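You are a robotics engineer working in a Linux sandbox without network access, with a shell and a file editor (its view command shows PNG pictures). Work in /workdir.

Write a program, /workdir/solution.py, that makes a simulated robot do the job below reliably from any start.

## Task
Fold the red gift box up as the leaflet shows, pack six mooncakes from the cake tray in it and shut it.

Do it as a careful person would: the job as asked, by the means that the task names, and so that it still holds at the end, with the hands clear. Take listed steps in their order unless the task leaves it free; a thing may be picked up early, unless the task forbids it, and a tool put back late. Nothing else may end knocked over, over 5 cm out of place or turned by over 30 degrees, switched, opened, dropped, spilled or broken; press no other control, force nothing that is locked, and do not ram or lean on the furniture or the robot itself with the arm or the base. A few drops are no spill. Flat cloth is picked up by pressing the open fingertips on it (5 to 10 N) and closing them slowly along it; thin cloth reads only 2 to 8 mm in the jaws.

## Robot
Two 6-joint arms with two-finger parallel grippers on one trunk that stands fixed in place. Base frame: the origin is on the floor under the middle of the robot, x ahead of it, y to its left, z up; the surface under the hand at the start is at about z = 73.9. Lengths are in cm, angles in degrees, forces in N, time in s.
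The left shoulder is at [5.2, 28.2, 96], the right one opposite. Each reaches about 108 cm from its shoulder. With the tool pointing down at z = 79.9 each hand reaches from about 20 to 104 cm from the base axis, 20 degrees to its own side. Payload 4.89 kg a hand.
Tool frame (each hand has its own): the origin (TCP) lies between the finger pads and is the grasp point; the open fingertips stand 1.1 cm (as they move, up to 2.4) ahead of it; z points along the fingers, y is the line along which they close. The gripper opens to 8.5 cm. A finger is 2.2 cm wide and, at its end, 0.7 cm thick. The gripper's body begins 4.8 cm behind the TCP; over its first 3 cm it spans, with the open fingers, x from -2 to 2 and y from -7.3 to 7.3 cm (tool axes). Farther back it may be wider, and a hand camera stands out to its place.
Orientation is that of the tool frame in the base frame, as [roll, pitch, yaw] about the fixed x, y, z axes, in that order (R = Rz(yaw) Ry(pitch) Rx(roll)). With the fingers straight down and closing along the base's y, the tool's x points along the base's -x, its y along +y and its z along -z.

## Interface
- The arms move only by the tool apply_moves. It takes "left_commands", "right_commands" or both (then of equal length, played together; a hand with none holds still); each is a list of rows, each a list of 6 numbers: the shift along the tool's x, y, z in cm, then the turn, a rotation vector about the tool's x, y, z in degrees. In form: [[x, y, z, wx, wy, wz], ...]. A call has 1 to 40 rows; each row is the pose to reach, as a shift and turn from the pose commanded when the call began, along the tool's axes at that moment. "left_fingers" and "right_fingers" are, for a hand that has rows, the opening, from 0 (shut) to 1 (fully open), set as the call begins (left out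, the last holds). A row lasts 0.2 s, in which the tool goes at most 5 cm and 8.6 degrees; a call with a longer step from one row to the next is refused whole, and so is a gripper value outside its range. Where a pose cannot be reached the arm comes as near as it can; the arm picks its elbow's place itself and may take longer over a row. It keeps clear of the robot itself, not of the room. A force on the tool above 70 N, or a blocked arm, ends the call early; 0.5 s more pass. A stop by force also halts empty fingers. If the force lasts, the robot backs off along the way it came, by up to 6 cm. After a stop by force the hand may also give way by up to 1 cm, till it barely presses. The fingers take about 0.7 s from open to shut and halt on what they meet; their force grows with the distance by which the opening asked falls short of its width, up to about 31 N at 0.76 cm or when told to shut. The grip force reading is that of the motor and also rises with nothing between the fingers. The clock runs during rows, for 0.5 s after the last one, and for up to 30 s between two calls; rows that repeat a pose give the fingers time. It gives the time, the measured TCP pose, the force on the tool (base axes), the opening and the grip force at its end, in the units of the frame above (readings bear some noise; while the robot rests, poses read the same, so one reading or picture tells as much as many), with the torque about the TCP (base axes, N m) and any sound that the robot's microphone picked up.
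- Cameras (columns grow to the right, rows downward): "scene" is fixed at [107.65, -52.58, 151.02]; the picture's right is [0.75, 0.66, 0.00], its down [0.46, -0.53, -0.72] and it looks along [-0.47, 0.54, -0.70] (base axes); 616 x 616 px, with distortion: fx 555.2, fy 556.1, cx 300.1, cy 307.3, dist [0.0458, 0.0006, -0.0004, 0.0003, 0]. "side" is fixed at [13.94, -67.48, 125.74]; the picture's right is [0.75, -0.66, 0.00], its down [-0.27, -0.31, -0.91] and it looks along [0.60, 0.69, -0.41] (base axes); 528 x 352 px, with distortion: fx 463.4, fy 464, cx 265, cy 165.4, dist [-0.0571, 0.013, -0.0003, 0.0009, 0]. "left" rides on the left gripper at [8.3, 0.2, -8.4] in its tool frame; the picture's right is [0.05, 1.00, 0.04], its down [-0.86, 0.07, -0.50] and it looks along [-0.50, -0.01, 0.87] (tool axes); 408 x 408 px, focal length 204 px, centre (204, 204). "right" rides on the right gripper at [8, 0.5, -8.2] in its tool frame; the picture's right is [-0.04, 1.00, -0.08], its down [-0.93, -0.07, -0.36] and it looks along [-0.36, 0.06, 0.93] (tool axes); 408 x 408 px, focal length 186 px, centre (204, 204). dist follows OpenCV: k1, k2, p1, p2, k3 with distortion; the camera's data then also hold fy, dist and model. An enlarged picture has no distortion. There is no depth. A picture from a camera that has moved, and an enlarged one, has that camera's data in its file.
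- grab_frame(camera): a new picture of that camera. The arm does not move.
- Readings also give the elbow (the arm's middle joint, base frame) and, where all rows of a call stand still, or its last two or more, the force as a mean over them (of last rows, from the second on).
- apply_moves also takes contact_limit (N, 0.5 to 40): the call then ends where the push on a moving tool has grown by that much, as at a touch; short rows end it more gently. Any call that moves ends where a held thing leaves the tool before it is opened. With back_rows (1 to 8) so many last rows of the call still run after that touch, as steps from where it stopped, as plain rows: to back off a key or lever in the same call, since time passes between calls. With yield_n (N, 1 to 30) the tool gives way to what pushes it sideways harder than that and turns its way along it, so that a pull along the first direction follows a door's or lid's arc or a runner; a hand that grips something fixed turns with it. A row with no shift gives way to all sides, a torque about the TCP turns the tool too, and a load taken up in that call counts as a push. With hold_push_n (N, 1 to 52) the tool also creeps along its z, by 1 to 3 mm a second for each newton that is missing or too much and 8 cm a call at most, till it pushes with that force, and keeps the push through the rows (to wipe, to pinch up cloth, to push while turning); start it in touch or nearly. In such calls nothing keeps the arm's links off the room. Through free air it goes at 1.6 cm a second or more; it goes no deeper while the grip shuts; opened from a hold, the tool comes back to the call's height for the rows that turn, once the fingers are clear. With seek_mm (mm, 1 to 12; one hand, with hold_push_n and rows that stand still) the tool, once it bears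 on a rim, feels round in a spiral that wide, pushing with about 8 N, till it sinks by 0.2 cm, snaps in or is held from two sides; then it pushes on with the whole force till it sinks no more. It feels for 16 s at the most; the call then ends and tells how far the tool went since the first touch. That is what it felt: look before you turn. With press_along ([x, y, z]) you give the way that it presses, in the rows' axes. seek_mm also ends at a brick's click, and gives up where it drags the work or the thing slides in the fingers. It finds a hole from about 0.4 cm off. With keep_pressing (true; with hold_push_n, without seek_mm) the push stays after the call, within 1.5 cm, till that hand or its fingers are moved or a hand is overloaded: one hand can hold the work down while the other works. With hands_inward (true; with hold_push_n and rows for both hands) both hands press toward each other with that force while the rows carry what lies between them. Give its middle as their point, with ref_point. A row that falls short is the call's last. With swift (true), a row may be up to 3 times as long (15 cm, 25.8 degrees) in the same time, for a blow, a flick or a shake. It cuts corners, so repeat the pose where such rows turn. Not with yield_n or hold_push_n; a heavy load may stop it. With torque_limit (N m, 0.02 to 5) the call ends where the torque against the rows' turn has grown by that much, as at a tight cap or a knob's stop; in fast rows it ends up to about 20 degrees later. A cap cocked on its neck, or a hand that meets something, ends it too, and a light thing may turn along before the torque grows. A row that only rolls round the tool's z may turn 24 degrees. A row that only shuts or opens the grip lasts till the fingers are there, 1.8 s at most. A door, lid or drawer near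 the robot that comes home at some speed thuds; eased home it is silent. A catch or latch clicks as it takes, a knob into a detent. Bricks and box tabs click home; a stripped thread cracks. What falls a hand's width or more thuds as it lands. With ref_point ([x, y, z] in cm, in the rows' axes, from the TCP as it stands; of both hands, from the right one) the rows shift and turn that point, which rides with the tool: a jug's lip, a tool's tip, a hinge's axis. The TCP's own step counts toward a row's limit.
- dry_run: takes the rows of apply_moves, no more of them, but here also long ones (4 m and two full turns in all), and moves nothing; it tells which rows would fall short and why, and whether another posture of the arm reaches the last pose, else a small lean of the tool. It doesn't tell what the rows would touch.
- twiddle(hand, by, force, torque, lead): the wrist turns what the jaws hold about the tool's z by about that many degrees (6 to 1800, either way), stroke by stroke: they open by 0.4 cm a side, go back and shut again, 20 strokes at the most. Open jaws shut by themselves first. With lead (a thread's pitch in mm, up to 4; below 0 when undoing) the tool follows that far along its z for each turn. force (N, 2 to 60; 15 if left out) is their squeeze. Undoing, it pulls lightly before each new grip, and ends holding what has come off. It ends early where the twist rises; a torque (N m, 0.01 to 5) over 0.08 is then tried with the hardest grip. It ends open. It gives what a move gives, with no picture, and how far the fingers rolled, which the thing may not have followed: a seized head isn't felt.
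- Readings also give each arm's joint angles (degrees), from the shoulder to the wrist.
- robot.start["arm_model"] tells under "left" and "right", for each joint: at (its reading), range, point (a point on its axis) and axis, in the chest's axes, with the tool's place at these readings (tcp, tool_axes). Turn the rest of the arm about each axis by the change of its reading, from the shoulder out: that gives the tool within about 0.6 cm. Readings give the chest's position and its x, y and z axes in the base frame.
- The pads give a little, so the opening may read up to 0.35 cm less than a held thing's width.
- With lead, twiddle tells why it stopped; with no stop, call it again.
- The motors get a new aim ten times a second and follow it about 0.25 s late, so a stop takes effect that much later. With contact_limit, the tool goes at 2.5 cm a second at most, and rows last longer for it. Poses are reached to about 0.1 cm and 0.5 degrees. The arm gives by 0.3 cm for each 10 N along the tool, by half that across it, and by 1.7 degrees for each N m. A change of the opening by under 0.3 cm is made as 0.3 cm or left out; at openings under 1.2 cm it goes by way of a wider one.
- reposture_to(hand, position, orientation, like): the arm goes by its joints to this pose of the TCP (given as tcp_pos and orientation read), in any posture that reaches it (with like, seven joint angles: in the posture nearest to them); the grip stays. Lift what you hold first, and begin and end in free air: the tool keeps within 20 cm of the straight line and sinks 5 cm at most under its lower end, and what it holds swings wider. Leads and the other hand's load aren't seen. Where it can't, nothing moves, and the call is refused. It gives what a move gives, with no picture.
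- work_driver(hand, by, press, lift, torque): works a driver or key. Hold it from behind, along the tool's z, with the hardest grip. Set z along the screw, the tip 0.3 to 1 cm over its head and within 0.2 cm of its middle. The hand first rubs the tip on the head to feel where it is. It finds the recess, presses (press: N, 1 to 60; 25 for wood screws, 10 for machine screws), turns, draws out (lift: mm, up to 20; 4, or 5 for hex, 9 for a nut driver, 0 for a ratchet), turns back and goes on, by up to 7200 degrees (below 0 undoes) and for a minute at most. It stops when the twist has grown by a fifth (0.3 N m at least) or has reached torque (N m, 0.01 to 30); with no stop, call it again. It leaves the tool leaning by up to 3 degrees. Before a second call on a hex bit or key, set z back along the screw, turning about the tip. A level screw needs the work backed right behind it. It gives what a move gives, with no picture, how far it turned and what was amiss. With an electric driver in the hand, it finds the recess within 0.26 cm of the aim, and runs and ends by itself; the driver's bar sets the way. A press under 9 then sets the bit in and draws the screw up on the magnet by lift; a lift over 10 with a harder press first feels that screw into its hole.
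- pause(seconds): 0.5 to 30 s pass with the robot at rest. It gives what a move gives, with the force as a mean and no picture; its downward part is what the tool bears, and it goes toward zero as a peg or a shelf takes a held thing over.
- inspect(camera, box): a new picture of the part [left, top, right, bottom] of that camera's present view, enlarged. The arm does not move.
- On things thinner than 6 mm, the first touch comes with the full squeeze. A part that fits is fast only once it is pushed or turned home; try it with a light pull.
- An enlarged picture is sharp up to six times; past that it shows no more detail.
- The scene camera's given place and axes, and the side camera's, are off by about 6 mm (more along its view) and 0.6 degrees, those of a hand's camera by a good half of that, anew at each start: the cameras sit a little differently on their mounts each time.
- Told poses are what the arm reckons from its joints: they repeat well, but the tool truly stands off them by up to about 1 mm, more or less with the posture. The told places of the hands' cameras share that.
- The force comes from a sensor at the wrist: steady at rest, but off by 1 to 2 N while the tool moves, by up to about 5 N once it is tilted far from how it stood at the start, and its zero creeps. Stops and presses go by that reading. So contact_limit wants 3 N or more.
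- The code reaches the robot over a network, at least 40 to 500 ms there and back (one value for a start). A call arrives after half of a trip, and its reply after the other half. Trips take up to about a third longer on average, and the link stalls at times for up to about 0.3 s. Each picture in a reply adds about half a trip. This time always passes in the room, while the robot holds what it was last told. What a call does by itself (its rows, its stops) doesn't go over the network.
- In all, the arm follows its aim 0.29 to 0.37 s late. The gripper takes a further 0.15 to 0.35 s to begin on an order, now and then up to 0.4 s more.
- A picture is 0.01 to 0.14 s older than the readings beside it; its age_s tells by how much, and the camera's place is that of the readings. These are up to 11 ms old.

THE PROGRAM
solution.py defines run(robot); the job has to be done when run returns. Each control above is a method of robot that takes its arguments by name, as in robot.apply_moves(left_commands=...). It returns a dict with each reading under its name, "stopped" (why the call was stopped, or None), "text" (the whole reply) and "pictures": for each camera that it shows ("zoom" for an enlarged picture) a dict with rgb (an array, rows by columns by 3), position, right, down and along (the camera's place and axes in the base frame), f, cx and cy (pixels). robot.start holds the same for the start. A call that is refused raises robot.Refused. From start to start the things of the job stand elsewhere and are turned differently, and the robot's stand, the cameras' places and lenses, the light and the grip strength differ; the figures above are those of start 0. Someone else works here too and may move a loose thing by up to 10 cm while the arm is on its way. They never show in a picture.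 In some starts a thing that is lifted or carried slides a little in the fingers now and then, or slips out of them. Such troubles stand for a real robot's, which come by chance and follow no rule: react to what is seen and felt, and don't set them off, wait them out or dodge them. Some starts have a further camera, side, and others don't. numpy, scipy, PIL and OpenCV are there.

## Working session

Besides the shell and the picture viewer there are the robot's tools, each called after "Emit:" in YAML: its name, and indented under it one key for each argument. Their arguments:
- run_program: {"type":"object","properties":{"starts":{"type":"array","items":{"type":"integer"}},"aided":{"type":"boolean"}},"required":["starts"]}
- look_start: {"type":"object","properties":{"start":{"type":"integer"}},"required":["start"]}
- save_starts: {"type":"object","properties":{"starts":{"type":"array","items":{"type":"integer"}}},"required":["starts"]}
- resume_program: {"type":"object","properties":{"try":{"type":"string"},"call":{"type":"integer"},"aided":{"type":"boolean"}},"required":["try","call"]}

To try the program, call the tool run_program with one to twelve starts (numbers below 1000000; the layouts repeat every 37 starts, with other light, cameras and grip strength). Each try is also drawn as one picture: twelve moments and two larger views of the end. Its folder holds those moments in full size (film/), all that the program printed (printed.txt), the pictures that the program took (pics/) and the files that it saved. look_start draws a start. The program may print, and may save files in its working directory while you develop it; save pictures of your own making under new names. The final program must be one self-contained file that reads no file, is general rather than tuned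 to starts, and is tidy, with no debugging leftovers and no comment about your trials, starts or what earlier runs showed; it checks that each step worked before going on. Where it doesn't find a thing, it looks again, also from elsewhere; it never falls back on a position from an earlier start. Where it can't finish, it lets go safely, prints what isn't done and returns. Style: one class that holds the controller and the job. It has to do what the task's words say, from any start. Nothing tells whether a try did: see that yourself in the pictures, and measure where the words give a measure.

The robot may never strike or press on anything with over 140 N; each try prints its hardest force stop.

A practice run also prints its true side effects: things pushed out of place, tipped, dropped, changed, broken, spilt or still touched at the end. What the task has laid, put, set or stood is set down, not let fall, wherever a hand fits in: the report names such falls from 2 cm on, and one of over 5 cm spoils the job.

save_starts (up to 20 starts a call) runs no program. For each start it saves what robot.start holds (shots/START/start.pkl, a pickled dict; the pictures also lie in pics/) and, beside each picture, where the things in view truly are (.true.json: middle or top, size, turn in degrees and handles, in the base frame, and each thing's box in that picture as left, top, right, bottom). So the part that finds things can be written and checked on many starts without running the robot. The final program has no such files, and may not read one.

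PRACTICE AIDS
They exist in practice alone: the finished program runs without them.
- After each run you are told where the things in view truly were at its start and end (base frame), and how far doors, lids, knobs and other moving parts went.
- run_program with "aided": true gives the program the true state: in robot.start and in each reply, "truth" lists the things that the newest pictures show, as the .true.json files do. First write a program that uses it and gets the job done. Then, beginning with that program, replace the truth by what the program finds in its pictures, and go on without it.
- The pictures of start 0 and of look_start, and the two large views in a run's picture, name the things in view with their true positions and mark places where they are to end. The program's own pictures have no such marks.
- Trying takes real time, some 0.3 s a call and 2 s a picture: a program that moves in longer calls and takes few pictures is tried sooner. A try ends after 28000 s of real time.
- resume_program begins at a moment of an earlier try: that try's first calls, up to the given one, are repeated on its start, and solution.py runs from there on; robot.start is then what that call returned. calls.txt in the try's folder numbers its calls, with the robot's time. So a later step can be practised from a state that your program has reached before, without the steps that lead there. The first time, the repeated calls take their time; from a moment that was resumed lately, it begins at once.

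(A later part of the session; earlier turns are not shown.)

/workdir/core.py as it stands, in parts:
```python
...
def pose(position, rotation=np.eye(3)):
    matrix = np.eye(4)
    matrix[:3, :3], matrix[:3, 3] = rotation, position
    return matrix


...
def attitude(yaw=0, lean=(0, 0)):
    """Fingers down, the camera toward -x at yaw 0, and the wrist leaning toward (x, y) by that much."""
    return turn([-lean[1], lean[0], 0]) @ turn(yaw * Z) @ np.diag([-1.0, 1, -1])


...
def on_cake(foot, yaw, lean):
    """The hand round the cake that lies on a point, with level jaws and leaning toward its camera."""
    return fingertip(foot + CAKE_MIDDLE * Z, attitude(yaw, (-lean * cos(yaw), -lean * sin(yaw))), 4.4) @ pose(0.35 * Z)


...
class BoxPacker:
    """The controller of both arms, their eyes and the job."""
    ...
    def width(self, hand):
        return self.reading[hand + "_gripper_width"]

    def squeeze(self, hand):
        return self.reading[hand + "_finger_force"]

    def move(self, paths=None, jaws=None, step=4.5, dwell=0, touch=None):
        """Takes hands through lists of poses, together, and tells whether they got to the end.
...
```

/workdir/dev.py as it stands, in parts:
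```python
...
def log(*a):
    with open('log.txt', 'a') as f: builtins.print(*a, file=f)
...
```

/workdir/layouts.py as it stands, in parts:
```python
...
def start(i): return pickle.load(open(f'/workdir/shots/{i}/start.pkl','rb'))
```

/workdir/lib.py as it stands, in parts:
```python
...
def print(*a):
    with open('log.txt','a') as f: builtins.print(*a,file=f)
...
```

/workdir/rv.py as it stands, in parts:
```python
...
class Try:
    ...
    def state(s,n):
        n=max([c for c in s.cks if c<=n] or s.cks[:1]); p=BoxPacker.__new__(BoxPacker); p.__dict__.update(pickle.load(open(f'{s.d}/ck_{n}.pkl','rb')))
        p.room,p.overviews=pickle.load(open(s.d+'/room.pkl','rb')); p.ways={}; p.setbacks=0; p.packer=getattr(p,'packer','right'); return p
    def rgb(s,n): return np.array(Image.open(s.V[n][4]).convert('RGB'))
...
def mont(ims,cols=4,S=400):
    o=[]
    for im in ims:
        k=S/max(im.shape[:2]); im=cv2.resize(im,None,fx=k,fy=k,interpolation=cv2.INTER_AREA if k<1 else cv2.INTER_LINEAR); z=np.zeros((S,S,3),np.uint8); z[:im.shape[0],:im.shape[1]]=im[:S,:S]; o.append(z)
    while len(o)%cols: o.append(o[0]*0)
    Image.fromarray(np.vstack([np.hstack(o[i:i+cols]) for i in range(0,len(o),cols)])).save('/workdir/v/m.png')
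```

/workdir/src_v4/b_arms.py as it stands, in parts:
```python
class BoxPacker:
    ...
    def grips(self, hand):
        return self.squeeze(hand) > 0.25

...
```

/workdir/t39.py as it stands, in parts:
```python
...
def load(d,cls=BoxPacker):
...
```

```bash
cd /workdir && cat > pk.py <<'E'
import sys,re
for run in sys.argv[2:]:
    L=open(f'/workdir/runs/{run}/log.txt').read().split('\n'); out=[L[0]]; prev=[]
    i=next(k for k,l in enumerate(L) if l.startswith('   lid') or 'pack' in l)
    for l in L[i:]:
        l=l.strip()
        if l.startswith('DROPPED'):
            c=eval(l[l.index('['):]); out.append('\n  DROP '+l.split()[2]+' '+str([x[0] for x in c if x[0][1]>-20 or abs(x[0][2]-1.6)>.15]).replace(' ',''))
        elif l.startswith('pattern'): out.append('p'+l.split()[1][1:])
        elif l.startswith('== lay'): out[-1]+='@'+l.split()[3]
        elif l.startswith('grip'): out.append('->'+','.join(re.search(r'\[(.*)\]',l)[1].split()[:2]))
        elif l.startswith('count'): out.append('cnt(e%s a%d)'%(l.split()[2],l.count('array')))
        elif l.startswith('SLIP?'): out.append('gone')
        elif l.startswith('tipped'): out.append('tip'+l.split()[1][0])
        elif l.startswith(('SLIP','TROUBLE','LOOK F')): out.append(l[:60].replace('RuntimeError: ',''))
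    print(run,' '.join(out)[:int(sys.argv[1])])
E
python pk.py 900 068_start200{0,1,2,3,4,5,6,7,8,9}
```

```text
068_start2000 drops [None, None, None, 0.0, -8.0, None, None] p.083 ->5.4,2.8@293 p.061 ->5.4,-2.6@331 p.099 ->0.,2.8@367 p.084 ->0.,-2.6@418 
  DROP 0.0 [[5.5,3.0,1.4],[5.5,-2.6,1.4],[-0.0,2.8,1.4]] SLIP cnt(e3 a0) p.086 ->0.,-2.6@486 
  DROP -8.0 [[5.4,3.0,1.4],[5.3,-2.7,1.4],[-0.1,2.8,1.4],[0.6,-13.9,1.2]] SLIP cnt(e3 a0) p.011 ->-6,-16@537 tipT tipT tipT p.077 ->0.,-2.6@644 p.103 ->-5.4,2.8@685 p.087 ->-5.4,-2.6@729 cnt(e0 a0)
068_start2001 drops [None, None, None, 2.0, None, -7.0, None] p.051 ->5.4,2.8@295 p.076 ->5.4,-2.6@333 p.1 ->0.,2.8@375 p.097 ->0.,-2.6@415 
  DROP 2.0 [[5.6,2.8,1.4],[5.5,-2.8,1.4],[-0.0,2.8,1.4],[0.2,-2.6,1.4]] SLIP cnt(e3 a1) p.06 ->0.,-2.6@463 p.101 ->-5.4,2.8@508 
  DROP -7.0 [[5.6,2.7,1.4],[5.5,-2.9,1.4],[-0.0,2.7,1.4],[0.1,-2.8,1.4],[-5.8,-1.1,1.4]] SLIP cnt(e2 a1) p.009 ->-6,-25@558 tipT tipT tipT p.081 ->-5.4,2.8@669 p.097 ->-5.4,-2.6@718 cnt(e0 a0)
068_start2002 drops [None, -24.0, None, None, None, None, -8.0] p.055 ->5.4,2.8@262 p.047 ->5.4,-2.6@296 
  DROP -24.0 [[5.6,2.9,1.4],[0.7,-22.6,1.2]] SLIP cnt(e5 a0) p.059 ->5.4,-2.6@343 p.052 ->0.,2.8@377 p.051 ->0.,-2.6@409 p.052 ->-5.4,2.8@441 p.051 ->-5.4,-2.6@475 
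  DROP -8.0 [[5.7,3.0,1.4],[5.9,-2.8,1.4],[0.1,2.8,1.4],[0.0,-2.6,1.4],[-5.5,2.8,1.4],[-5.7,-16.1,1.2]] SLIP cnt(e1 a0) p.007 ->-3,-19@528 tipT tipT tipT p.057 ->-5.4,-2.6@637 cnt(e0 a0)
068_start2003 drops [None, None, -7.0, None, None, None, -2.0] p.034 ->5.4,2.8@289 p.029 ->5.4,-2.6@322 p.06 ->0.,2.8@354 
  DROP -7.0 [[5.5,3.0,1.5],[5.6,-2.4,1.5],[-0.1,-4.9,2.6],[5.6,-17.2,1.7]] SLIP cnt(e4 a1) gone p.063 ->0.,2.8@415 p.055 ->0.,-2.6@451 p.071 ->-5.4,2.8@497 TROUBLE 520 no further cake is to be found cnt(e1 a0) TROUBLE 548 no further cake is to be found cnt(e1 a1) TROUBLE 576 the fingers met something beside a cnt(e1 a1) gone cnt(e1 a1) gone cnt(e1 a1) gone cnt(e1 a1) gone cnt(e1 a1) gone cnt(e1 a1) gone cnt(e1 a1) gone cnt(e1 a1) gone cnt(e1 a1) gone cnt(e1 a1) gone cnt(e1 a1) gone cnt(e1 a1) gone cnt(e1 a1) gone cnt(e1 a1) gone cnt(e1 a1) gone cnt(e1 a1) gone cnt(e1 a1) gone cnt(e1 a1) gone cnt(e1 a1) gone cnt(e1 a1) gone cnt(e1 a1) gone cnt(e1 a1) gone cnt(e1 a1) gone cnt(e1 a1) gone cnt(e1 a1) gone cnt(e1 a1) gone cnt(e1 a1) gone cnt(e1 a1) gone cnt(e1 a1) gone cnt(e1 a1) gone 
068_start2004 drops [None, None, None, None, -18.0, None, -7.0] p.059 ->5.4,2.8@263 p.07 ->5.4,-2.6@293 p.068 ->0.,2.8@323 p.073 ->0.,-2.6@356 p.075 ->-5.4,2.8@388 
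  DROP -18.0 [[5.7,3.0,1.5],[5.5,-2.5,1.5],[-0.0,2.7,1.5],[-0.0,-2.7,1.5],[-4.8,-17.7,1.3]] SLIP cnt(e2 a1) gone p.066 ->-5.4,2.8@439 p.066 ->-5.4,-2.6@477 
  DROP -7.0 [[5.7,3.0,1.5],[5.4,-2.5,1.5],[-0.1,2.7,1.5],[-0.1,-2.7,1.5],[-5.1,-2.0,1.5],[-5.6,2.8,1.5]] SLIP cnt(e1 a1) p.011 ->-6,-19@525 tipT tipT tipT p.062 ->-5.4,-2.6@620 cnt(e0 a0)
068_start2005 drops [None, None, 0.0, None, -4.0, None, None] p.077 ->5.4,2.8@270 p.063 ->5.4,-2.6@314 p.058 ->0.,2.8@350 
  DROP 0.0 [[5.2,2.7,1.4],[5.3,-2.5,1.4],[-0.1,0.0,1.4]] SLIP cnt(e4 a1) p.058 ->0.,2.8@404 p.071 ->0.,-2.6@445 
  DROP -4.0 [[5.3,2.8,1.4],[5.4,-2.5,1.4],[-0.1,2.8,1.4],[-0.1,-3.6,1.4]] SLIP cnt(e3 a1) gone p.062 ->0.,-2.6@506 p.054 ->-5.4,2.8@542 TROUBLE 565 no further cake is to be found cnt(e2 a1) gone cnt(e2 a1) gone cnt(e2 a1) gone cnt(e2 a1) gone cnt(e2 a1) gone cnt(e2 a1) gone cnt(e2 a1) gone cnt(e2 a1) gone cnt(e2 a1) gone cnt(e2 a1) gone cnt(e2 a1) gone cnt(e2 a1) gone cnt(e2 a1) gone cnt(e2 a1) gone cnt(e2 a1) gone cnt(e2 a1) gone cnt(e2 a1) gone cnt(e2 a1) gone cnt(e2 a1) gone cnt(e2 a1) gone cnt(e2 a1) gone cnt(e2 a1) gone cnt(e2 a1) gone cnt(e2 a1) gone cnt(e2 a1) gone cnt(e2 a1) gone cnt(e2 a1) gone cnt(e2 a1) gone cnt(e2 a1) gone cnt(e2 a1) gone cnt(e2 a1) gone cnt
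068_start2006 drops [None, None, -2.0, None, None, None, -2.0] p.086 ->5.4,2.8@299 p.083 ->5.4,-2.6@351 p.089 ->0.,2.8@409 
  DROP -2.0 [[5.5,2.7,1.4],[5.4,-2.7,1.4],[-0.1,-1.8,1.4]] SLIP cnt(e4 a1) p.08 ->0.,2.8@473 p.079 ->0.,-2.6@526 p.083 ->-5.4,2.8@574 p.071 ->-5.4,-2.6@622 
  DROP -2.0 [[5.1,2.7,1.4],[5.0,-2.7,1.4],[-0.4,2.8,1.4],[-0.5,-2.7,1.4],[-5.9,2.8,1.4],[-6.0,-4.5,2.5]] SLIP cnt(e1 a1) TROUBLE 723 the jaws found no cake cnt(e1 a1) TROUBLE 819 the jaws found no cake cnt(e1 a1) TROUBLE 862 the fingers met something beside a cnt(e1 a1) TROUBLE 958 the jaws found no cake cnt(e1 a1) TROUBLE 1079 the jaws found no cake cnt(e1 a1) gone cnt(e1 a1) p.029 ->-5.4,-2.6@1138 SLIP cnt(e1 a1) gone cnt(e1 a1) TROUBLE 1259 the jaws found no cake
068_start2007 drops [-24.0, None, None, None, -2.0, None, None] p.066 ->5.4,2.8@286 
  DROP -24.0 [[5.3,-23.8,1.8]] SLIP cnt(e6 a0) p.071 ->5.4,2.8@325 SLIP cnt(e6 a1) gone p.072 ->5.4,2.8@365 SLIP cnt(e6 a1) gone p.073 ->5.4,2.8@407 SLIP cnt(e6 a0) p.071 ->5.4,2.8@439 
  DROP -2.0 [[5.7,-23.9,1.8]] SLIP cnt(e6 a0) p.073 ->5.4,2.8@480 SLIP cnt(e6 a0) p.084 ->5.4,2.8@516 SLIP cnt(e6 a0) p.074 ->5.4,2.8@553 SLIP cnt(e6 a0) p.072 ->5.4,2.8@593 SLIP cnt(e6 a0) p.073 ->5.4,2.8@629 SLIP cnt(e6 a1) gone p.069 ->5.4,2.8@671 SLIP cnt(e6 a1) gone p.07 ->5.4,2.8@710 SLIP cnt(e6 a1) gone p.073 ->5.4,2.8@757 SLIP cnt(e6 a0) p.071 ->5.4,2.8@799 SLIP cnt(e6 a0) p.068 ->5.4,2.8@843 SLIP cnt(e6 a1) gone p.069 ->5.4,2.8@891 SLIP cnt(e6 a1) gone p.07 ->5.4,2.8@934 SLIP cnt(e6 a0) p.074 ->5.4,2.8@978 SLIP cnt(e6 a0) p.074 ->5.4,2.8@1024 SLIP cnt(e6 a1) gone p.07 ->5.4,2.8@1073 SLIP cnt(e6 a0) p.074 ->5.4,2.8@1117 SLIP cn
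068_start2008 drops [None, None, None, -24.0, None, -7.0, None] p.052 ->5.4,2.8@292 p.033 ->5.4,-2.6@322 p.059 ->0.,2.8@354 p.049 ->0.,-2.6@384 
  DROP -24.0 [[5.4,2.9,1.5],[5.3,-2.6,1.5],[0.1,2.8,1.5],[-3.1,-23.7,2.0]] SLIP cnt(e3 a0) p.052 ->0.,-2.6@429 p.057 ->-5.4,2.8@459 
  DROP -7.0 [[5.5,3.0,1.5],[5.4,-2.5,1.5],[0.1,2.9,1.5],[0.1,-2.4,1.5],[-5.4,-4.8,2.4]] SLIP cnt(e2 a1) p.026 ->-5.4,2.8@555 LOOK FAILED 567 [66.14 24.7  20.13] err [ 3.64 -9.    1.13]  LOOK FAILED 567 [66.14 24.7  20.13] err [ 3.64 -9.    1.13]  LOOK FAILED 571 [66.14 24.7  20.13] err [ 3.64 -9.    1.13]  LOOK FAILED 571 [66.14 24.7  20.13] err [ 3.64 -9.    1.13]  TROUBLE 572 the box is not to be made out LOOK FAILED 577 [66.14 24.7  20.13] err [ 3.64 -9.    1.13]  LOOK FAILED 577 [66.14 24.7  20.13] err [ 3.64 -9.    1.13]  LOOK FAILED 581 [66.14 24.7  20.13] err [ 3.64 -9.    1.13]  LOOK FAILED 581 [66.14 24.7  20.13] err [ 
068_start2009 drops [None, None, None, -24.0, None, -24.0, None] p.07 ->5.4,2.8@269 p.065 ->5.4,-2.6@311 p.068 ->0.,2.8@351 p.063 ->0.,-2.6@403 
  DROP -24.0 [[5.4,2.8,1.6],[5.2,-2.5,1.6],[-0.1,2.8,1.6],[17.7,-24.4,2.4],[22.5,-35.6,1.8],[15.1,-34.9,1.8]] SLIP cnt(e3 a0) p.052 ->0.,-2.6@444 SLIP cnt(e3 a0) p.054 ->0.,-2.6@487 
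  DROP -24.0 [[5.3,2.9,1.6],[5.1,-2.5,1.6],[-0.2,2.9,1.6],[18.4,-24.8,2.3],[22.4,-35.6,1.8],[15.0,-34.9,1.8]] SLIP cnt(e3 a0) p.058 ->0.,-2.6@530 gone p.074 ->-5.4,2.8@585 p.066 ->-5.4,-2.6@635 cnt(e0 a0)
```

```bash
cd /workdir && python - <<'E'
import re
for run in ('068_start2000','068_start2008'):
  for l in open(f'runs/{run}/moves.txt'):
    if int(l.split()[1])>270 and l.split()[2] in('grip_cake','lay_cake','set_down','turn_over','pick_cake','withdraw','travel'):
        w=[float(b) for a,b in re.findall(r'w([\d.]+)/([\d.-]+)',l) if 3<float(a)<7]; F=max(abs(float(x)) for m in re.findall(r'F\[([^\]]*)\]',l) for x in m.split())
        if max(w+[0])>3.5 or F>4: print(run[9:],l.strip()[:140])
E
cat > t47.py <<'E'
from rv import *
ims=[]
for run,after in (('2003',354),('2005',445),('2006',622),('2008',459),('2007',286)):
    T=Try('068_start'+run); ks=[k for k in sorted(T.V) if k>after]; p=T.state(after)
    ks=[k for k in ks if T.V[k][1]==p.packer]
    for k in (ks[0],ks[1],ks[3],ks[4]) if run!='2007' else ks[3:7]:
        im=T.rgb(k)[20:330,50:360].copy(); cv2.putText(im,f'{run} {k}',(3,14),0,.5,(255,255,255),1); ims.append(im)
mont(ims,4,250)
E
python t47.py
```

```text
2000 m 418 grip_cake l[-15.4 32.6 15.7] F[-0. 0. 0.] w5.04/0.0 r[ -1.3 -27.9 1.2] F[ 0. -1. 0.] w3.89/23.3
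2008 m 561 set_down l[-8.5 35. 15.6] F[-1. 0. -0.] w5.04/0.1 r[-5.3 2.8 3.7] F[-6. -4. 26.] w3.47/5.4
```

View /workdir/v/m.png

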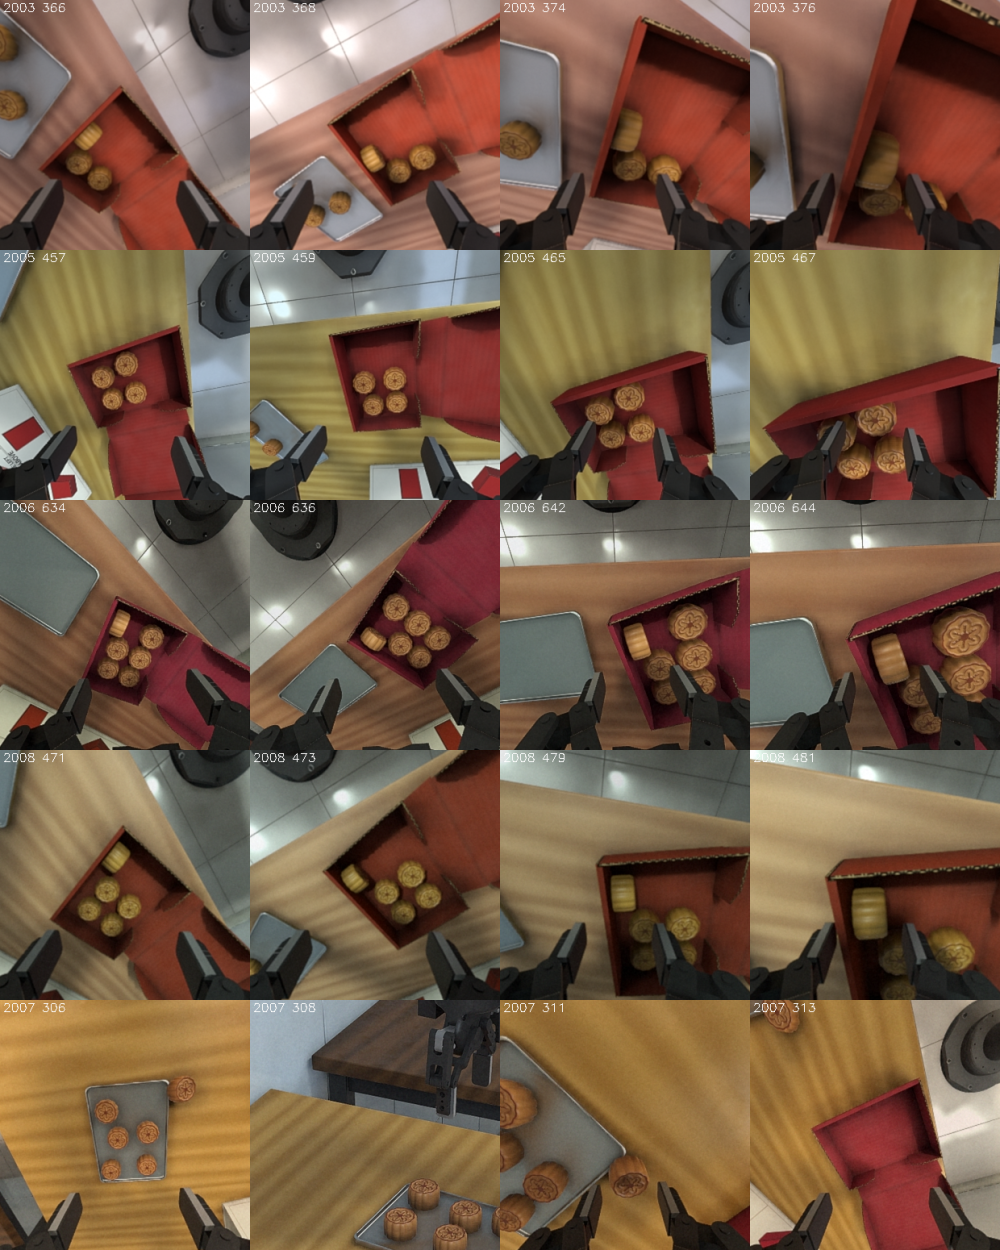

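```bash
cd /workdir && awk '$2>=398 && $2<=424' runs/068_start2000/moves.txt | sed 's/l\[.* r\[/r[/' ; sed -n 412,421p runs/068_start2000/calls.txt; grep -n "STOP 4[012]" runs/068_start2000/log.txt; grep -n "cakes \[" runs/068_start2000/log.txt | head -1 | cut -c1-250; python - <<'E'
import re,glob
n=0
for f in glob.glob('/workdir/runs/0[56]*/moves.txt'):
  for l in open(f):
    if l.split()[2]=='grip_cake':
        n+=1; w=[float(b) for a,b in re.findall(r'w([\d.]+)/([\d.-]+)',l) if 3<float(a)<7]
        if max(w+[0])>3.3: print(f[14:],l.strip()[:140])
print(n)
E
```

```text
 m 398 grip_cake r[ -1.3 -27.9 1.1] F[ 1. -0. 0.] w4.76/0.1
 m 399 grip_cake r[ -1.3 -27.9 1.1] F[ 1. -0. 0.] w4.39/0.7
 m 400 grip_cake r[ -1.3 -27.9 1.1] F[ 1. -0. 0.] w4.81/0.0
 m 401 grip_cake r[ -1.3 -27.9 1.1] F[ 1. -0. 0.] w4.39/1.0
 m 402 grip_cake r[ -1.3 -27.9 1.1] F[ 1. -0. 0.] w4.71/0.0
 m 403 grip_cake r[ -1.3 -27.9 1.1] F[ 1. -0. 0.] w4.37/1.1
 m 404 grip_cake r[ -1.3 -27.9 1.1] F[ 1. -0. 0.] w4.71/0.1
 m 406 grip_cake r[ -1.3 -27.9 1.1] F[ 0. -1. 0.] w4.23/0.4
 m 407 grip_cake r[ -1.3 -27.9 1.1] F[ 0. -1. -0.] w4.71/0.0
 m 408 grip_cake r[ -1.3 -27.9 1.1] F[ 0. -1. -0.] w4.23/0.4
 m 409 grip_cake r[ -1.3 -27.9 1.1] F[ 0. -1. -0.] w4.65/0.1
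 m 410 grip_cake r[ -1.3 -27.9 1.1] F[ 0. -1. -0.] w4.23/0.0
 m 411 grip_cake r[ -1.3 -27.9 1.1] F[ 0. -1. -0.] w4.65/0.0
 m 412 grip_cake r[ -1.3 -27.9 1.1] F[ 0. -1. -0.] w4.23/0.1
 m 413 grip_cake r[ -1.3 -27.9 1.1] F[ 0. -1. -0.] w4.65/0.0
 m 414 grip_cake r[ -1.3 -27.9 1.1] F[ 0. -1. -0.] w4.21/1.2
 m 415 grip_cake r[ -1.3 -27.9 1.1] F[ 0. -1. -0.] w4.55/0.0
 m 416 grip_cake r[ -1.3 -27.9 1.1] F[ 0. -1. -0.] w4.21/0.8
 m 417 grip_cake r[ -1.3 -27.9 1.1] F[ 0. -1. -0.] w4.49/0.0
 m 418 grip_cake r[ -1.3 -27.9 1.2] F[ 0. -1. 0.] w3.89/23.3
 m 420 lay_cake r[-0. -2.6 4.7] F[ 0. -0. 0.] w4.05/0.0
 m 421 lay_cake r[-0. -2.6 4.7] F[ 0. -1. 0.] w4.44/0.1
 m 422 lay_cake r[-0. -2.6 4.7] F[ 0. -0. 0.] w4.44/0.1
412 676.2 s apply_moves
413 677.3 s apply_moves
414 679.0 s apply_moves
415 680.7 s apply_moves
416 682.2 s apply_moves
417 683.3 s apply_moves
418 684.8 s apply_moves
419 685.8 s apply_moves
420 691.1 s apply_moves
421 692.8 s apply_moves
105:   STOP 405 stopped in row 3 (right hand): the held thing left the tool; the commanded pose is now the measured one
109:   STOP 419 stopped in row 2 (right hand): the held thing left the tool; the commanded pose is now the measured one
70:   cakes [[0.05, -0.08], [0.03, -0.02], [-0.02, -0.12], [0.08, -0.13], [0.02, -0.08], [-0.02, -0.02]] [4.36 1.97] [4.5, 4.5, 2.5]
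068_start2000/moves.txt m 418 grip_cake l[-15.4 32.6 15.7] F[-0. 0. 0.] w5.04/0.0 r[ -1.3 -27.9 1.2] F[ 0. -1. 0.] w3.89/23.3
5822
```

```bash
cd /workdir && cat x4.py; cat > x5.py <<'E'


def run(robot):
    import pickle
    s = BoxPacker(robot); s.packer = h = 'right'
    tr = robot.start['truth']; tr = tr['things'] if isinstance(tr, dict) else tr
    def cakes(r):
        tr = r['truth']; tr = tr['things'] if isinstance(tr, dict) else tr
        return [t for t in tr if t['name'] == 'mooncake']
    C = cakes(robot.start); mid = np.mean([c['centre'] for c in C], 0); out = []
    s.move({'left': [pose([55, 45, 100], attitude(0))], h: [pose([*mid[:2], 95], attitude(0))]}); robot.pause(seconds=3)
    C = cakes(robot.grab_frame(camera='scene'))
    for c in C[:6]:
        foot = np.array(c['centre']) - c['size'][2] / 2 * Z; D = c['size'][0]
        s.move({h: [on_cake(foot + 6 * Z, 20, 0)]}, {h: D + 1.1}, dwell=2)
        c = min(cakes(robot.grab_frame(camera=h)), key=lambda t: np.linalg.norm(np.array(t['centre']) - foot)); foot = np.array(c['centre']) - c['size'][2] / 2 * Z
        if s.move({h: [on_cake(foot + 3 * Z, 20, 0), on_cake(foot, 20, 0)]}, touch=4):
            seq = []
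            for o in D + np.arange(0.12, -0.7, -0.015):
                s.move(jaws={h: o}, dwell=2); f = [s.squeeze(h)]; w = s.width(h)
                f += [robot.pause(seconds=0.5)[h + '_finger_force'] for _ in range(3)]
                seq.append((round(o, 3), w, f))
                if max(f) > 8: break
                s.move(jaws={h: o + 0.4}, dwell=1)
            out.append((D, seq))
        s.move(jaws={h: D + 1.1}, dwell=2); s.move({h: [on_cake(foot + 6 * Z, 20, 0)]})
    pickle.dump(out, open('grips.pkl', 'wb'))
E
cat core.py x5.py > solution.py
```

```text
def log(*a):
    with open('log.txt', 'a') as f: print(*a, file=f)
def run(robot):
    s = BoxPacker(robot); H = 'right'
    def things(r):
        tr = r['truth']; tr = tr['things'] if isinstance(tr, dict) else tr
        return [t for t in tr if t['name'] == 'mooncake']
    cakes = things(robot.start); D = cakes[0]['size'][0]; s.table = cakes[0]['foot_top_z'][0] - TRAY
    s.move({H: [s.lifted(s.aim[H], 25)]})
    for n in range(10):
        good = [c for c in cakes if c['tilt'] < 3 and abs(c['foot_top_z'][0] - s.table - TRAY) < 0.2]
        c = min(good, key=lambda c: np.linalg.norm(c['centre'][:2] - SHOULDERS[H][:2]))
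        foot = np.array([*c['centre'][:2], s.table + TRAY]); flat = (n + int(abs(s.lens[H][0, 3]) * 100)) % 2 == 0
        others = np.array([o['centre'] for o in cakes if o is not c])
        yaws = (c['yaw'] + (15 if flat else 25)) % 30 + np.arange(-60, 91, 30)
        yaw = max(yaws, key=lambda y: min(3.6, cdist(carry(on_cake(foot, y, 0), [[0, 3.2, 2], [0, -3.2, 2]]), others).min()) - abs(y - 30) / 999)
        s.move({H: [on_cake(foot + 7 * Z, yaw, 0), on_cake(foot, yaw, 0)]}, {H: D + 1}, step=3, dwell=2)
        s.cake_size = np.array([D - 0.27 - (0.13 if flat else 0.0), 2.5]); s.grip_cake(); g = s.width(H), s.squeeze(H)
        up = [on_cake(foot + [dx, 0, z], yaw + dy, 0) for dx, z, dy in ((0, 3.5, 0), (0, 3.5, 0), (-8, 3.5, -60), (-8, 3.5, -60), (0, 3.5, 0), (0, 3.5, 0))]
        s.move({H: up}, step=2.5); f = s.squeeze(H)
        cakes = things(robot.grab_frame(camera=H)); I = np.linalg.inv(s.measured(H))
        d = min(cakes, key=lambda t: np.linalg.norm(carry(I, t['centre']) - 2 * Z)); at = carry(I, d['centre'])
        held = np.linalg.norm(at - 2 * Z) < 2.3
        log('flat' if flat else 'tip', round(g[0] - D, 2), g[1], f, 'held' if held else 'LOST', at.round(1), round((d['yaw'] - c['yaw'] + 180) % 360 - 180), d['tilt'], [t['tilt'] for t in cakes if t['tilt'] > 3])
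        if held:
            s.move({H: [on_cake(foot, yaw, 0)]}, step=0.3, touch=3); d['centre'] = [*d['centre'][:2], c['centre'][2]]; d['foot_top_z'] = c['foot_top_z']; d['tilt'] = 0
        s.move(jaws={H: D + 1}, dwell=2); s.move({H: [s.lifted(s.aim[H], 12)]})
        if not held: cakes = things(robot.grab_frame(camera=H))
```

Emit:
run_program:
  starts: [2000,2002,2004,2009]
  aided: true

```text
start 2000: the program ran to its end; ended at 2198 s after 1707 calls; force stops 0; side effects: mc cake broken; mc cake broken; mc cake broken; mc cake broken; mc cake broken; mc cake broken; picture: runs/069_start2000/film.png
truly, at the start (base frame, cm): red gift box middle [84.1, 27.7, 74.5], turned 30.0 degrees; mooncake middle [86.5, 0.0, 76.1], turned 180.0 degrees; red gift box inside top [84.1, 27.8, 74.6], turned 30.0 degrees; mooncake middle [90.5, -5.2, 76.1], turned 9.0 degrees; mooncake middle [75.0, -10.5, 76.1], turned 158.0 degrees; mooncake middle [84.8, -8.2, 76.1], turned 117.0 degrees; mooncake middle [81.2, -4.0, 76.1], turned -179.0 degrees; mooncake middle [80.7, -13.9, 76.1], turned 73.0 degrees; red gift box left back ear middle [68.7, 30.0, 74.5], turned to 0.0 degrees (shut 90.0, open 0.0); red gift box left side middle [73.6, 21.5, 74.5], turned to 0.0 degrees (shut 90.0, open 0.0); red gift box left lid wing middle [64.5, 38.9, 74.5], turned to 0.0 degrees (shut 90.0, open 0.0); red gift box back wall middle [79.2, 36.2, 74.5], turned to -0.0 degrees (shut 90.0, open 0.0); red gift box left front ear middle [78.7, 13.0, 74.5], turned to -0.0 degrees (shut 90.0, open 0.0); red gift box lid middle [74.4, 44.3, 74.5], turned to 0.0 degrees (shut 90.0, open 0.0); cake tray middle [82.3, -7.3, 74.9], turned -49.0 degrees; red gift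 box lid flap middle [69.8, 52.1, 74.5], turned to 0.0 degrees (shut 90.0, open 0.0)
truly, at the end (base frame, cm): red gift box middle [84.1, 27.7, 74.5], turned 30.0 degrees; mooncake middle [86.5, 0.1, 76.1], turned -180.0 degrees; red gift box inside top [84.1, 27.8, 74.6], turned 30.0 degrees; mooncake middle [90.5, -5.1, 76.1], turned 9.0 degrees; mooncake middle [75.0, -10.4, 76.1], turned 157.0 degrees; mooncake middle [84.8, -8.1, 76.1], turned 118.0 degrees; mooncake middle [80.6, -3.7, 76.1], turned -179.0 degrees; mooncake middle [80.7, -13.8, 76.1], turned 72.0 degrees; cake tray middle [82.3, -7.3, 74.9], turned -49.0 degrees; red gift box left lid wing middle [64.5, 38.9, 74.5], turned to 0.0 degrees (shut 90.0, open 0.0); red gift box left front ear middle [78.7, 13.0, 74.5], turned to -0.0 degrees (shut 90.0, open 0.0); red gift box lid flap middle [69.8, 52.1, 74.5], turned to 0.0 degrees (shut 90.0, open 0.0); red gift box inner wall middle [92.0, 14.4, 74.5], turned to -0.0 degrees (shut 90.0, open 0.0); red gift box lid middle [74.4, 44.3, 74.5], turned to 0.0 degrees (shut 90.0, open 0.0); red gift box left back ear middle [68.7, 30.0, 74.5], turned to 0.0 degrees (shut 90.0, open 0.0); red gift box wall top middle [90.6, 16.8, 74.5], turned to -0.0 degrees (shut 90.0, open 0.0)
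truly, parts that move: red gift box left back ear turns from 90 (shut) to 0 (open) degrees: 0 at the start, 0 to 0 on the way, 0 at the end; red gift box left side turns from 90 (shut) to 0 (open) degrees: 0 at the start, 0 to 0 on the way, 0 at the end; red gift box left lid wing turns from 90 (shut) to 0 (open) degrees: 0 at the start, 0 to 0 on the way, 0 at the end; red gift box back wall turns from 90 (shut) to 0 (open) degrees: -0 at the start, -0 to -0 on the way, -0 at the end; red gift box left front ear turns from 90 (shut) to 0 (open) degrees: -0 at the start, -0 to -0 on the way, -0 at the end; red gift box lid turns from 90 (shut) to 0 (open) degrees: 0 at the start, 0 to 0 on the way, 0 at the end; red gift box lid flap turns from 90 (shut) to 0 (open) degrees: 0 at the start, 0 to 0 on the way, 0 at the end; red gift box inner wall turns from 90 (shut) to 0 (open) degrees: -0 at the start, -0 to -0 on the way, -0 at the end

start 2002: the program ran to its end; ended at 1752 s after 1071 calls; force stops 0; side effects: none; picture: runs/069_start2002/film.png
truly, at the start (base frame, cm): red gift box middle [76.4, 10.6, 74.0], turned -7.0 degrees; mooncake middle [78.3, -30.7, 75.4], turned 107.0 degrees; red gift box inside top [76.4, 10.7, 74.1], turned -7.0 degrees; mooncake middle [74.8, -20.7, 75.4], turned -78.0 degrees; mooncake middle [65.6, -37.3, 75.4], turned -170.0 degrees; mooncake middle [63.6, -29.1, 75.4], turned -137.0 degrees; mooncake middle [72.1, -31.8, 75.4], turned -68.0 degrees; mooncake middle [69.3, -26.6, 75.4], turned -62.0 degrees; red gift box left side middle [64.3, 12.0, 74.0], turned to 0.0 degrees (shut 90.0, open 0.0); red gift box left back ear middle [65.5, 21.7, 74.0], turned to 0.0 degrees (shut 90.0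, open 0.0); cake tray middle [70.2, -29.3, 74.3], turned 119.0 degrees; red gift box left front ear middle [63.2, 2.2, 74.0], turned to -0.0 degrees (shut 90.0, open 0.0); red gift box back wall middle [77.6, 20.3, 74.0], turned to -0.0 degrees (shut 90.0, open 0.0); red gift box left lid wing middle [67.6, 31.4, 74.0], turned to 0.0 degrees (shut 90.0, open 0.0); red gift box front wall middle [75.3, 0.8, 74.0], turned to -0.0 degrees (shut 90.0, open 0.0); red gift box wall top middle [74.9, -2.0, 74.0], turned to -0.0 degrees (shut 90.0, open 0.0)
truly, at the end (base frame, cm): red gift box middle [76.4, 10.6, 74.0], turned -7.0 degrees; mooncake middle [78.3, -30.6, 75.4], turned 106.0 degrees; red gift box inside top [76.4, 10.7, 74.1], turned -7.0 degrees; mooncake middle [74.8, -20.7, 75.4], turned -79.0 degrees; mooncake middle [65.6, -37.3, 75.4], turned -170.0 degrees; mooncake middle [63.6, -29.1, 75.4], turned -138.0 degrees; mooncake middle [72.2, -31.8, 75.4], turned -68.0 degrees; mooncake middle [69.3, -26.5, 75.4], turned -61.0 degrees; cake tray middle [70.2, -29.3, 74.3], turned 119.0 degrees; red gift box inner wall middle [74.6, -4.8, 74.0], turned to -0.0 degrees (shut 90.0, open 0.0); red gift box wall top middle [74.9, -2.0, 74.0], turned to -0.0 degrees (shut 90.0, open 0.0); red gift box front wall middle [75.3, 0.8, 74.0], turned to -0.0 degrees (shut 90.0, open 0.0); red gift box left front ear middle [63.2, 2.2, 74.0], turned to -0.0 degrees (shut 90.0, open 0.0); red gift box left lid wing middle [67.6, 31.4, 74.0], turned to 0.0 degrees (shut 90.0, open 0.0); red gift box right front ear middle [87.3, -0.7, 74.0], turned to -0.0 degrees (shut 90.0, open 0.0); red gift box left back ear middle [65.5, 21.7, 74.0], turned to 0.0 degrees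 (shut 90.0, open 0.0)
truly, parts that move: red gift box left side turns from 90 (shut) to 0 (open) degrees: 0 at the start, 0 to 0 on the way, 0 at the end; red gift box left back ear turns from 90 (shut) to 0 (open) degrees: 0 at the start, 0 to 0 on the way, 0 at the end; red gift box left front ear turns from 90 (shut) to 0 (open) degrees: -0 at the start, -0 to -0 on the way, -0 at the end; red gift box back wall turns from 90 (shut) to 0 (open) degrees: -0 at the start, -0 to -0 on the way, -0 at the end; red gift box left lid wing turns from 90 (shut) to 0 (open) degrees: 0 at the start, 0 to 0 on the way, 0 at the end; red gift box front wall turns from 90 (shut) to 0 (open) degrees: -0 at the start, -0 to -0 on the way, -0 at the end; red gift box wall top turns from 90 (shut) to 0 (open) degrees: -0 at the start, -0 to -0 on the way, -0 at the end; red gift box inner wall turns from 90 (shut) to 0 (open) degrees: -0 at the start, -0 to -0 on the way, -0 at the end

start 2004: the program ran to its end; ended at 2217 s after 1722 calls; force stops 0; side effects: mc cake broken; mc cake broken; mc cake broken; mc cake broken; picture: runs/069_start2004/film.png
truly, at the start (base frame, cm): red gift box middle [79.2, 1.7, 75.0], turned -28.0 degrees; mooncake middle [81.4, -42.6, 76.6], turned 15.0 degrees; red gift box inside top [79.3, 1.8, 75.1], turned -28.0 degrees; mooncake middle [65.7, -36.9, 76.6], turned 160.0 degrees; mooncake middle [80.4, -36.2, 76.6], turned 141.0 degrees; mooncake middle [72.7, -36.1, 76.6], turned 99.0 degrees; mooncake middle [65.0, -43.6, 76.6], turned 46.0 degrees; mooncake middle [72.2, -44.0, 76.6], turned 128.0 degrees; red gift box left front ear middle [63.8, -1.3, 75.0], turned to -0.0 degrees (shut 90.0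, open 0.0); red gift box left side middle [68.5, 7.5, 75.0], turned to 0.0 degrees (shut 90.0, open 0.0); red gift box inner wall middle [71.9, -11.9, 75.0], turned to -0.0 degrees (shut 90.0, open 0.0); red gift box wall top middle [73.3, -9.5, 75.0], turned to -0.0 degrees (shut 90.0, open 0.0); red gift box front wall middle [74.6, -7.0, 75.0], turned to -0.0 degrees (shut 90.0, open 0.0); red gift box left back ear middle [73.1, 16.0, 75.0], turned to 0.0 degrees (shut 90.0, open 0.0); cake tray middle [74.1, -40.7, 75.4], turned 90.0 degrees; red gift box back wall middle [83.9, 10.3, 75.0], turned to -0.0 degrees (shut 90.0, open 0.0)
truly, at the end (base frame, cm): red gift box middle [79.2, 1.7, 75.0], turned -28.0 degrees; mooncake middle [81.4, -42.6, 76.6], turned 14.0 degrees; red gift box inside top [79.3, 1.8, 75.1], turned -28.0 degrees; mooncake middle [65.7, -36.9, 76.6], turned 160.0 degrees; mooncake middle [80.4, -36.2, 76.6], turned 141.0 degrees; mooncake middle [72.7, -36.1, 76.6], turned 100.0 degrees; mooncake middle [65.1, -43.6, 76.6], turned 44.0 degrees; mooncake middle [72.3, -44.0, 76.6], turned 127.0 degrees; cake tray middle [74.1, -40.7, 75.4], turned 90.0 degrees; red gift box inner wall middle [71.9, -11.9, 75.0], turned to -0.0 degrees (shut 90.0, open 0.0); red gift box right front ear middle [85.3, -12.8, 75.0], turned to -0.0 degrees (shut 90.0, open 0.0); red gift box wall top middle [73.3, -9.5, 75.0], turned to -0.0 degrees (shut 90.0, open 0.0); red gift box front wall middle [74.6, -7.0, 75.0], turned to -0.0 degrees (shut 90.0, open 0.0); red gift box left lid wing middle [78.6, 24.3, 75.0], turned to 0.0 degrees (shut 90.0, open 0.0); red gift box left back ear middle [73.1, 16.0, 75.0], turned to 0.0 degrees (shut 90.0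, open 0.0); red gift box left front ear middle [63.8, -1.3, 75.0], turned to -0.0 degrees (shut 90.0, open 0.0)
truly, parts that move: red gift box left front ear turns from 90 (shut) to 0 (open) degrees: -0 at the start, -0 to -0 on the way, -0 at the end; red gift box left side turns from 90 (shut) to 0 (open) degrees: 0 at the start, 0 to 0 on the way, 0 at the end; red gift box inner wall turns from 90 (shut) to 0 (open) degrees: -0 at the start, -0 to -0 on the way, -0 at the end; red gift box wall top turns from 90 (shut) to 0 (open) degrees: -0 at the start, -0 to -0 on the way, -0 at the end; red gift box front wall turns from 90 (shut) to 0 (open) degrees: -0 at the start, -0 to -0 on the way, -0 at the end; red gift box left back ear turns from 90 (shut) to 0 (open) degrees: 0 at the start, 0 to 0 on the way, 0 at the end; red gift box back wall turns from 90 (shut) to 0 (open) degrees: -0 at the start, -0 to -0 on the way, -0 at the end; red gift box right front ear turns from 90 (shut) to 0 (open) degrees: -0 at the start, -0 to -0 on the way, -0 at the end

start 2009: the program ran to its end; ended at 2220 s after 1674 calls; force stops 0; side effects: mc cake broken; mc cake broken; mc cake broken; picture: runs/069_start2009/film.png
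truly, at the start (base frame, cm): red gift box middle [75.2, 16.0, 75.0], turned -12.0 degrees; mooncake middle [87.6, -27.7, 76.7], turned -164.0 degrees; red gift box inside top [75.2, 16.1, 75.1], turned -12.0 degrees; mooncake middle [83.3, -19.9, 76.7], turned 35.0 degrees; mooncake middle [80.5, -25.5, 76.7], turned -76.0 degrees; mooncake middle [89.2, -19.1, 76.7], turned 76.0 degrees; mooncake middle [75.7, -16.1, 76.7], turned 82.0 degrees; mooncake middle [74.1, -22.2, 76.7], turned -125.0 degrees; red gift box left side middle [63.2, 18.5, 75.0], turned to 0.0 degrees (shut 90.0, open 0.0); red gift box left front ear middle [61.2, 8.8, 75.0], turned to -0.0 degrees (shut 90.0, open 0.0); red gift box left back ear middle [65.3, 28.1, 75.0], turned to 0.0 degrees (shut 90.0, open 0.0); red gift box front wall middle [73.2, 6.4, 75.0], turned to -0.0 degrees (shut 90.0, open 0.0); red gift box wall top middle [72.6, 3.6, 75.0], turned to -0.0 degrees (shut 90.0, open 0.0); red gift box back wall middle [77.2, 25.6, 75.0], turned to -0.0 degrees (shut 90.0, open 0.0); red gift box inner wall middle [72.0, 0.9, 75.0], turned to -0.0 degrees (shut 90.0, open 0.0); red gift box left lid wing middle [68.2, 37.5, 75.0], turned to 0.0 degrees (shut 90.0, open 0.0)
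truly, at the end (base frame, cm): red gift box middle [75.2, 16.0, 75.0], turned -12.0 degrees; mooncake middle [87.6, -27.7, 76.7], turned -165.0 degrees; red gift box inside top [75.2, 16.1, 75.1], turned -12.0 degrees; mooncake middle [83.3, -19.9, 76.7], turned 35.0 degrees; mooncake middle [80.6, -25.5, 76.7], turned -77.0 degrees; mooncake middle [89.2, -19.1, 76.7], turned 75.0 degrees; mooncake middle [75.7, -16.1, 76.7], turned 82.0 degrees; mooncake middle [74.2, -22.2, 76.7], turned -125.0 degrees; cake tray middle [83.3, -22.0, 75.4], turned 75.0 degrees; red gift box inner wall middle [72.0, 0.9, 75.0], turned to -0.0 degrees (shut 90.0, open 0.0); red gift box wall top middle [72.6, 3.6, 75.0], turned to -0.0 degrees (shut 90.0, open 0.0); red gift box left lid wing middle [68.2, 37.5, 75.0], turned to 0.0 degrees (shut 90.0, open 0.0); red gift box right front ear middle [85.1, 3.8, 75.0], turned to -0.0 degrees (shut 90.0, open 0.0); red gift box front wall middle [73.2, 6.4, 75.0], turned to -0.0 degrees (shut 90.0, open 0.0); red gift box left back ear middle [65.3, 28.1, 75.0], turned to 0.0 degrees (shut 90.0, open 0.0); red gift box left front ear middle [61.2, 8.8, 75.0], turned to -0.0 degrees (shut 90.0, open 0.0)
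truly, parts that move: red gift box left side turns from 90 (shut) to 0 (open) degrees: 0 at the start, 0 to 0 on the way, 0 at the end; red gift box left front ear turns from 90 (shut) to 0 (open) degrees: -0 at the start, -0 to -0 on the way, -0 at the end; red gift box left back ear turns from 90 (shut) to 0 (open) degrees: 0 at the start, 0 to 0 on the way, 0 at the end; red gift box front wall turns from 90 (shut) to 0 (open) degrees: -0 at the start, -0 to -0 on the way, -0 at the end; red gift box wall top turns from 90 (shut) to 0 (open) degrees: -0 at the start, -0 to -0 on the way, -0 at the end; red gift box back wall turns from 90 (shut) to 0 (open) degrees: -0 at the start, -0 to -0 on the way, -0 at the end; red gift box inner wall turns from 90 (shut) to 0 (open) degrees: -0 at the start, -0 to -0 on the way, -0 at the end; red gift box left lid wing turns from 90 (shut) to 0 (open) degrees: 0 at the start, 0 to 0 on the way, 0 at the end
```

```bash
cd /workdir; python - <<'E'
import pickle,glob,numpy as np
for f in sorted(glob.glob('runs/069_*/grips.pkl')):
    print(f)
    for D,seq in pickle.load(open(f,'rb')):
        print(' ',D,'end',seq[-1][0],seq[-1][1],'|',' '.join(f'{np.mean(x[2]):.1f}' for x in seq[-16:]))
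S=[x[2] for f in glob.glob('runs/069_*/grips.pkl') for D,seq in pickle.load(open(f,'rb')) for x in seq]
S=np.array(S); m=S.mean(1)
for a,b in((0,.2),(.3,.7),(.7,1.3),(1.3,2),(2,4)):
    k=(m>a)&(m<b); print(a,b,k.sum(),S[k].std(1,ddof=1).mean().round(2),S[k].mean(0).round(2))
E
```

```text
runs/069_start2000/grips.pkl
  4.5 end 3.81 3.89 | 0.1 0.1 0.1 1.5 0.7 1.7 1.1 2.0 0.6 0.2 1.4 0.9 1.7 0.9 2.0 2.5
  4.5 end 3.81 3.89 | 0.1 1.1 1.0 1.6 0.9 1.8 2.6 2.6 4.4 4.6 2.2 2.6 1.8 2.3 0.1 1.7
  4.5 end 3.81 3.91 | 1.0 1.9 0.4 0.3 0.1 1.1 1.0 1.8 1.0 2.0 0.5 1.6 0.8 0.8 1.3 0.7
  4.5 end 3.81 3.89 | 1.2 1.7 2.5 1.0 0.6 1.6 1.1 1.8 1.5 0.9 1.8 2.3 1.5 2.1 2.7 3.0
  4.5 end 3.81 3.84 | 0.8 1.7 1.0 1.9 0.1 0.1 0.1 0.1 0.1 1.2 1.0 1.8 0.9 2.1 0.5 0.4
  4.5 end 3.81 3.84 | 1.1 1.7 0.8 1.8 1.0 0.4 1.1 1.4 1.8 1.0 0.8 1.5 0.9 2.0 2.2 1.5
runs/069_start2002/grips.pkl
  4.6 end 3.985 4.25 | 2.9 3.1 2.6 3.1 2.9 4.8 4.0 3.5 4.8 3.8 5.5 6.0 6.0 6.2 6.0 7.8
  4.6 end 3.925 4.21 | 3.4 4.8 4.0 5.2 4.2 5.2 5.8 5.7 6.2 6.0 6.3 6.5 6.4 6.4 7.9 9.9
  4.6 end 4.045 4.32 | 3.0 3.3 3.1 4.9 4.0 5.3 4.0 5.0 5.9 6.0 6.4 6.1 6.1 6.1 6.2 7.7
  4.6 end 3.91 4.18 | 2.9 3.0 3.1 2.9 3.0 3.2 3.3 4.1 3.8 5.0 5.4 4.2 5.2 6.0 6.0 6.3
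runs/069_start2004/grips.pkl
  4.5 end 3.81 4.01 | 3.7 3.3 3.0 3.8 3.2 2.7 4.2 3.7 4.5 3.2 3.2 4.8 3.7 4.7 4.7 5.3
  4.5 end 3.825 4.05 | 3.7 4.3 3.8 3.5 4.2 5.1 4.0 6.1 5.8 6.0 6.6 6.0 6.5 6.2 6.8 8.0
  4.5 end 3.81 3.94 | 1.5 2.0 2.4 2.6 2.6 2.8 2.7 3.0 2.5 2.6 3.1 4.5 3.7 3.3 3.7 4.4
  4.5 end 3.81 3.94 | 4.7 3.4 5.4 4.0 3.8 4.7 5.0 3.0 3.8 5.0 3.5 5.0 3.8 5.3 5.2 4.2
  4.5 end 3.81 3.94 | 4.8 3.6 2.9 4.6 3.5 4.2 3.5 3.0 4.8 4.8 4.5 4.0 3.5 2.2 4.3 5.4
  4.5 end 3.81 4.01 | 4.2 3.6 2.9 4.6 3.3 4.6 3.2 4.5 3.5 4.0 3.4 5.2 4.0 5.8 5.7 4.9
runs/069_start2009/grips.pkl
  4.5 end 3.81 3.99 | 3.4 3.2 3.2 3.4 3.0 2.8 3.1 3.3 3.8 3.5 3.6 5.4 4.3 6.0 4.6 6.0
  4.5 end 3.81 3.88 | 1.8 1.2 2.2 2.7 0.8 1.0 1.6 2.5 1.5 0.8 1.8 2.6 3.5 1.1 1.6 2.5
  4.5 end 3.87 4.13 | 3.5 3.4 3.2 4.1 3.8 5.5 4.4 4.9 6.8 5.0 5.8 6.4 6.8 7.1 6.6 8.7
  4.5 end 3.855 4.09 | 3.4 5.5 4.2 6.1 6.1 4.5 5.8 4.3 5.4 4.3 5.8 5.9 6.0 7.3 8.0 7.9
  4.5 end 3.81 3.95 | 1.5 0.9 1.8 2.5 2.8 3.2 3.2 3.5 3.5 3.5 5.5 4.2 4.3 5.6 6.3 7.4
  4.5 end 3.81 3.99 | 1.1 2.2 2.7 3.0 3.4 2.9 3.5 3.4 3.7 5.0 4.1 5.9 4.5 5.8 7.1 7.0
0 0.2 411 0.06 [0.07 0.07 0.06 0.07]
0.3 0.7 74 0.28 [0.51 0.48 0.49 0.53]
0.7 1.3 141 0.28 [1.02 0.98 1.   0.97]
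1.3 2 134 0.28 [1.6  1.63 1.66 1.65]
2 4 245 0.29 [2.88 2.91 2.9  2.9 ]
```

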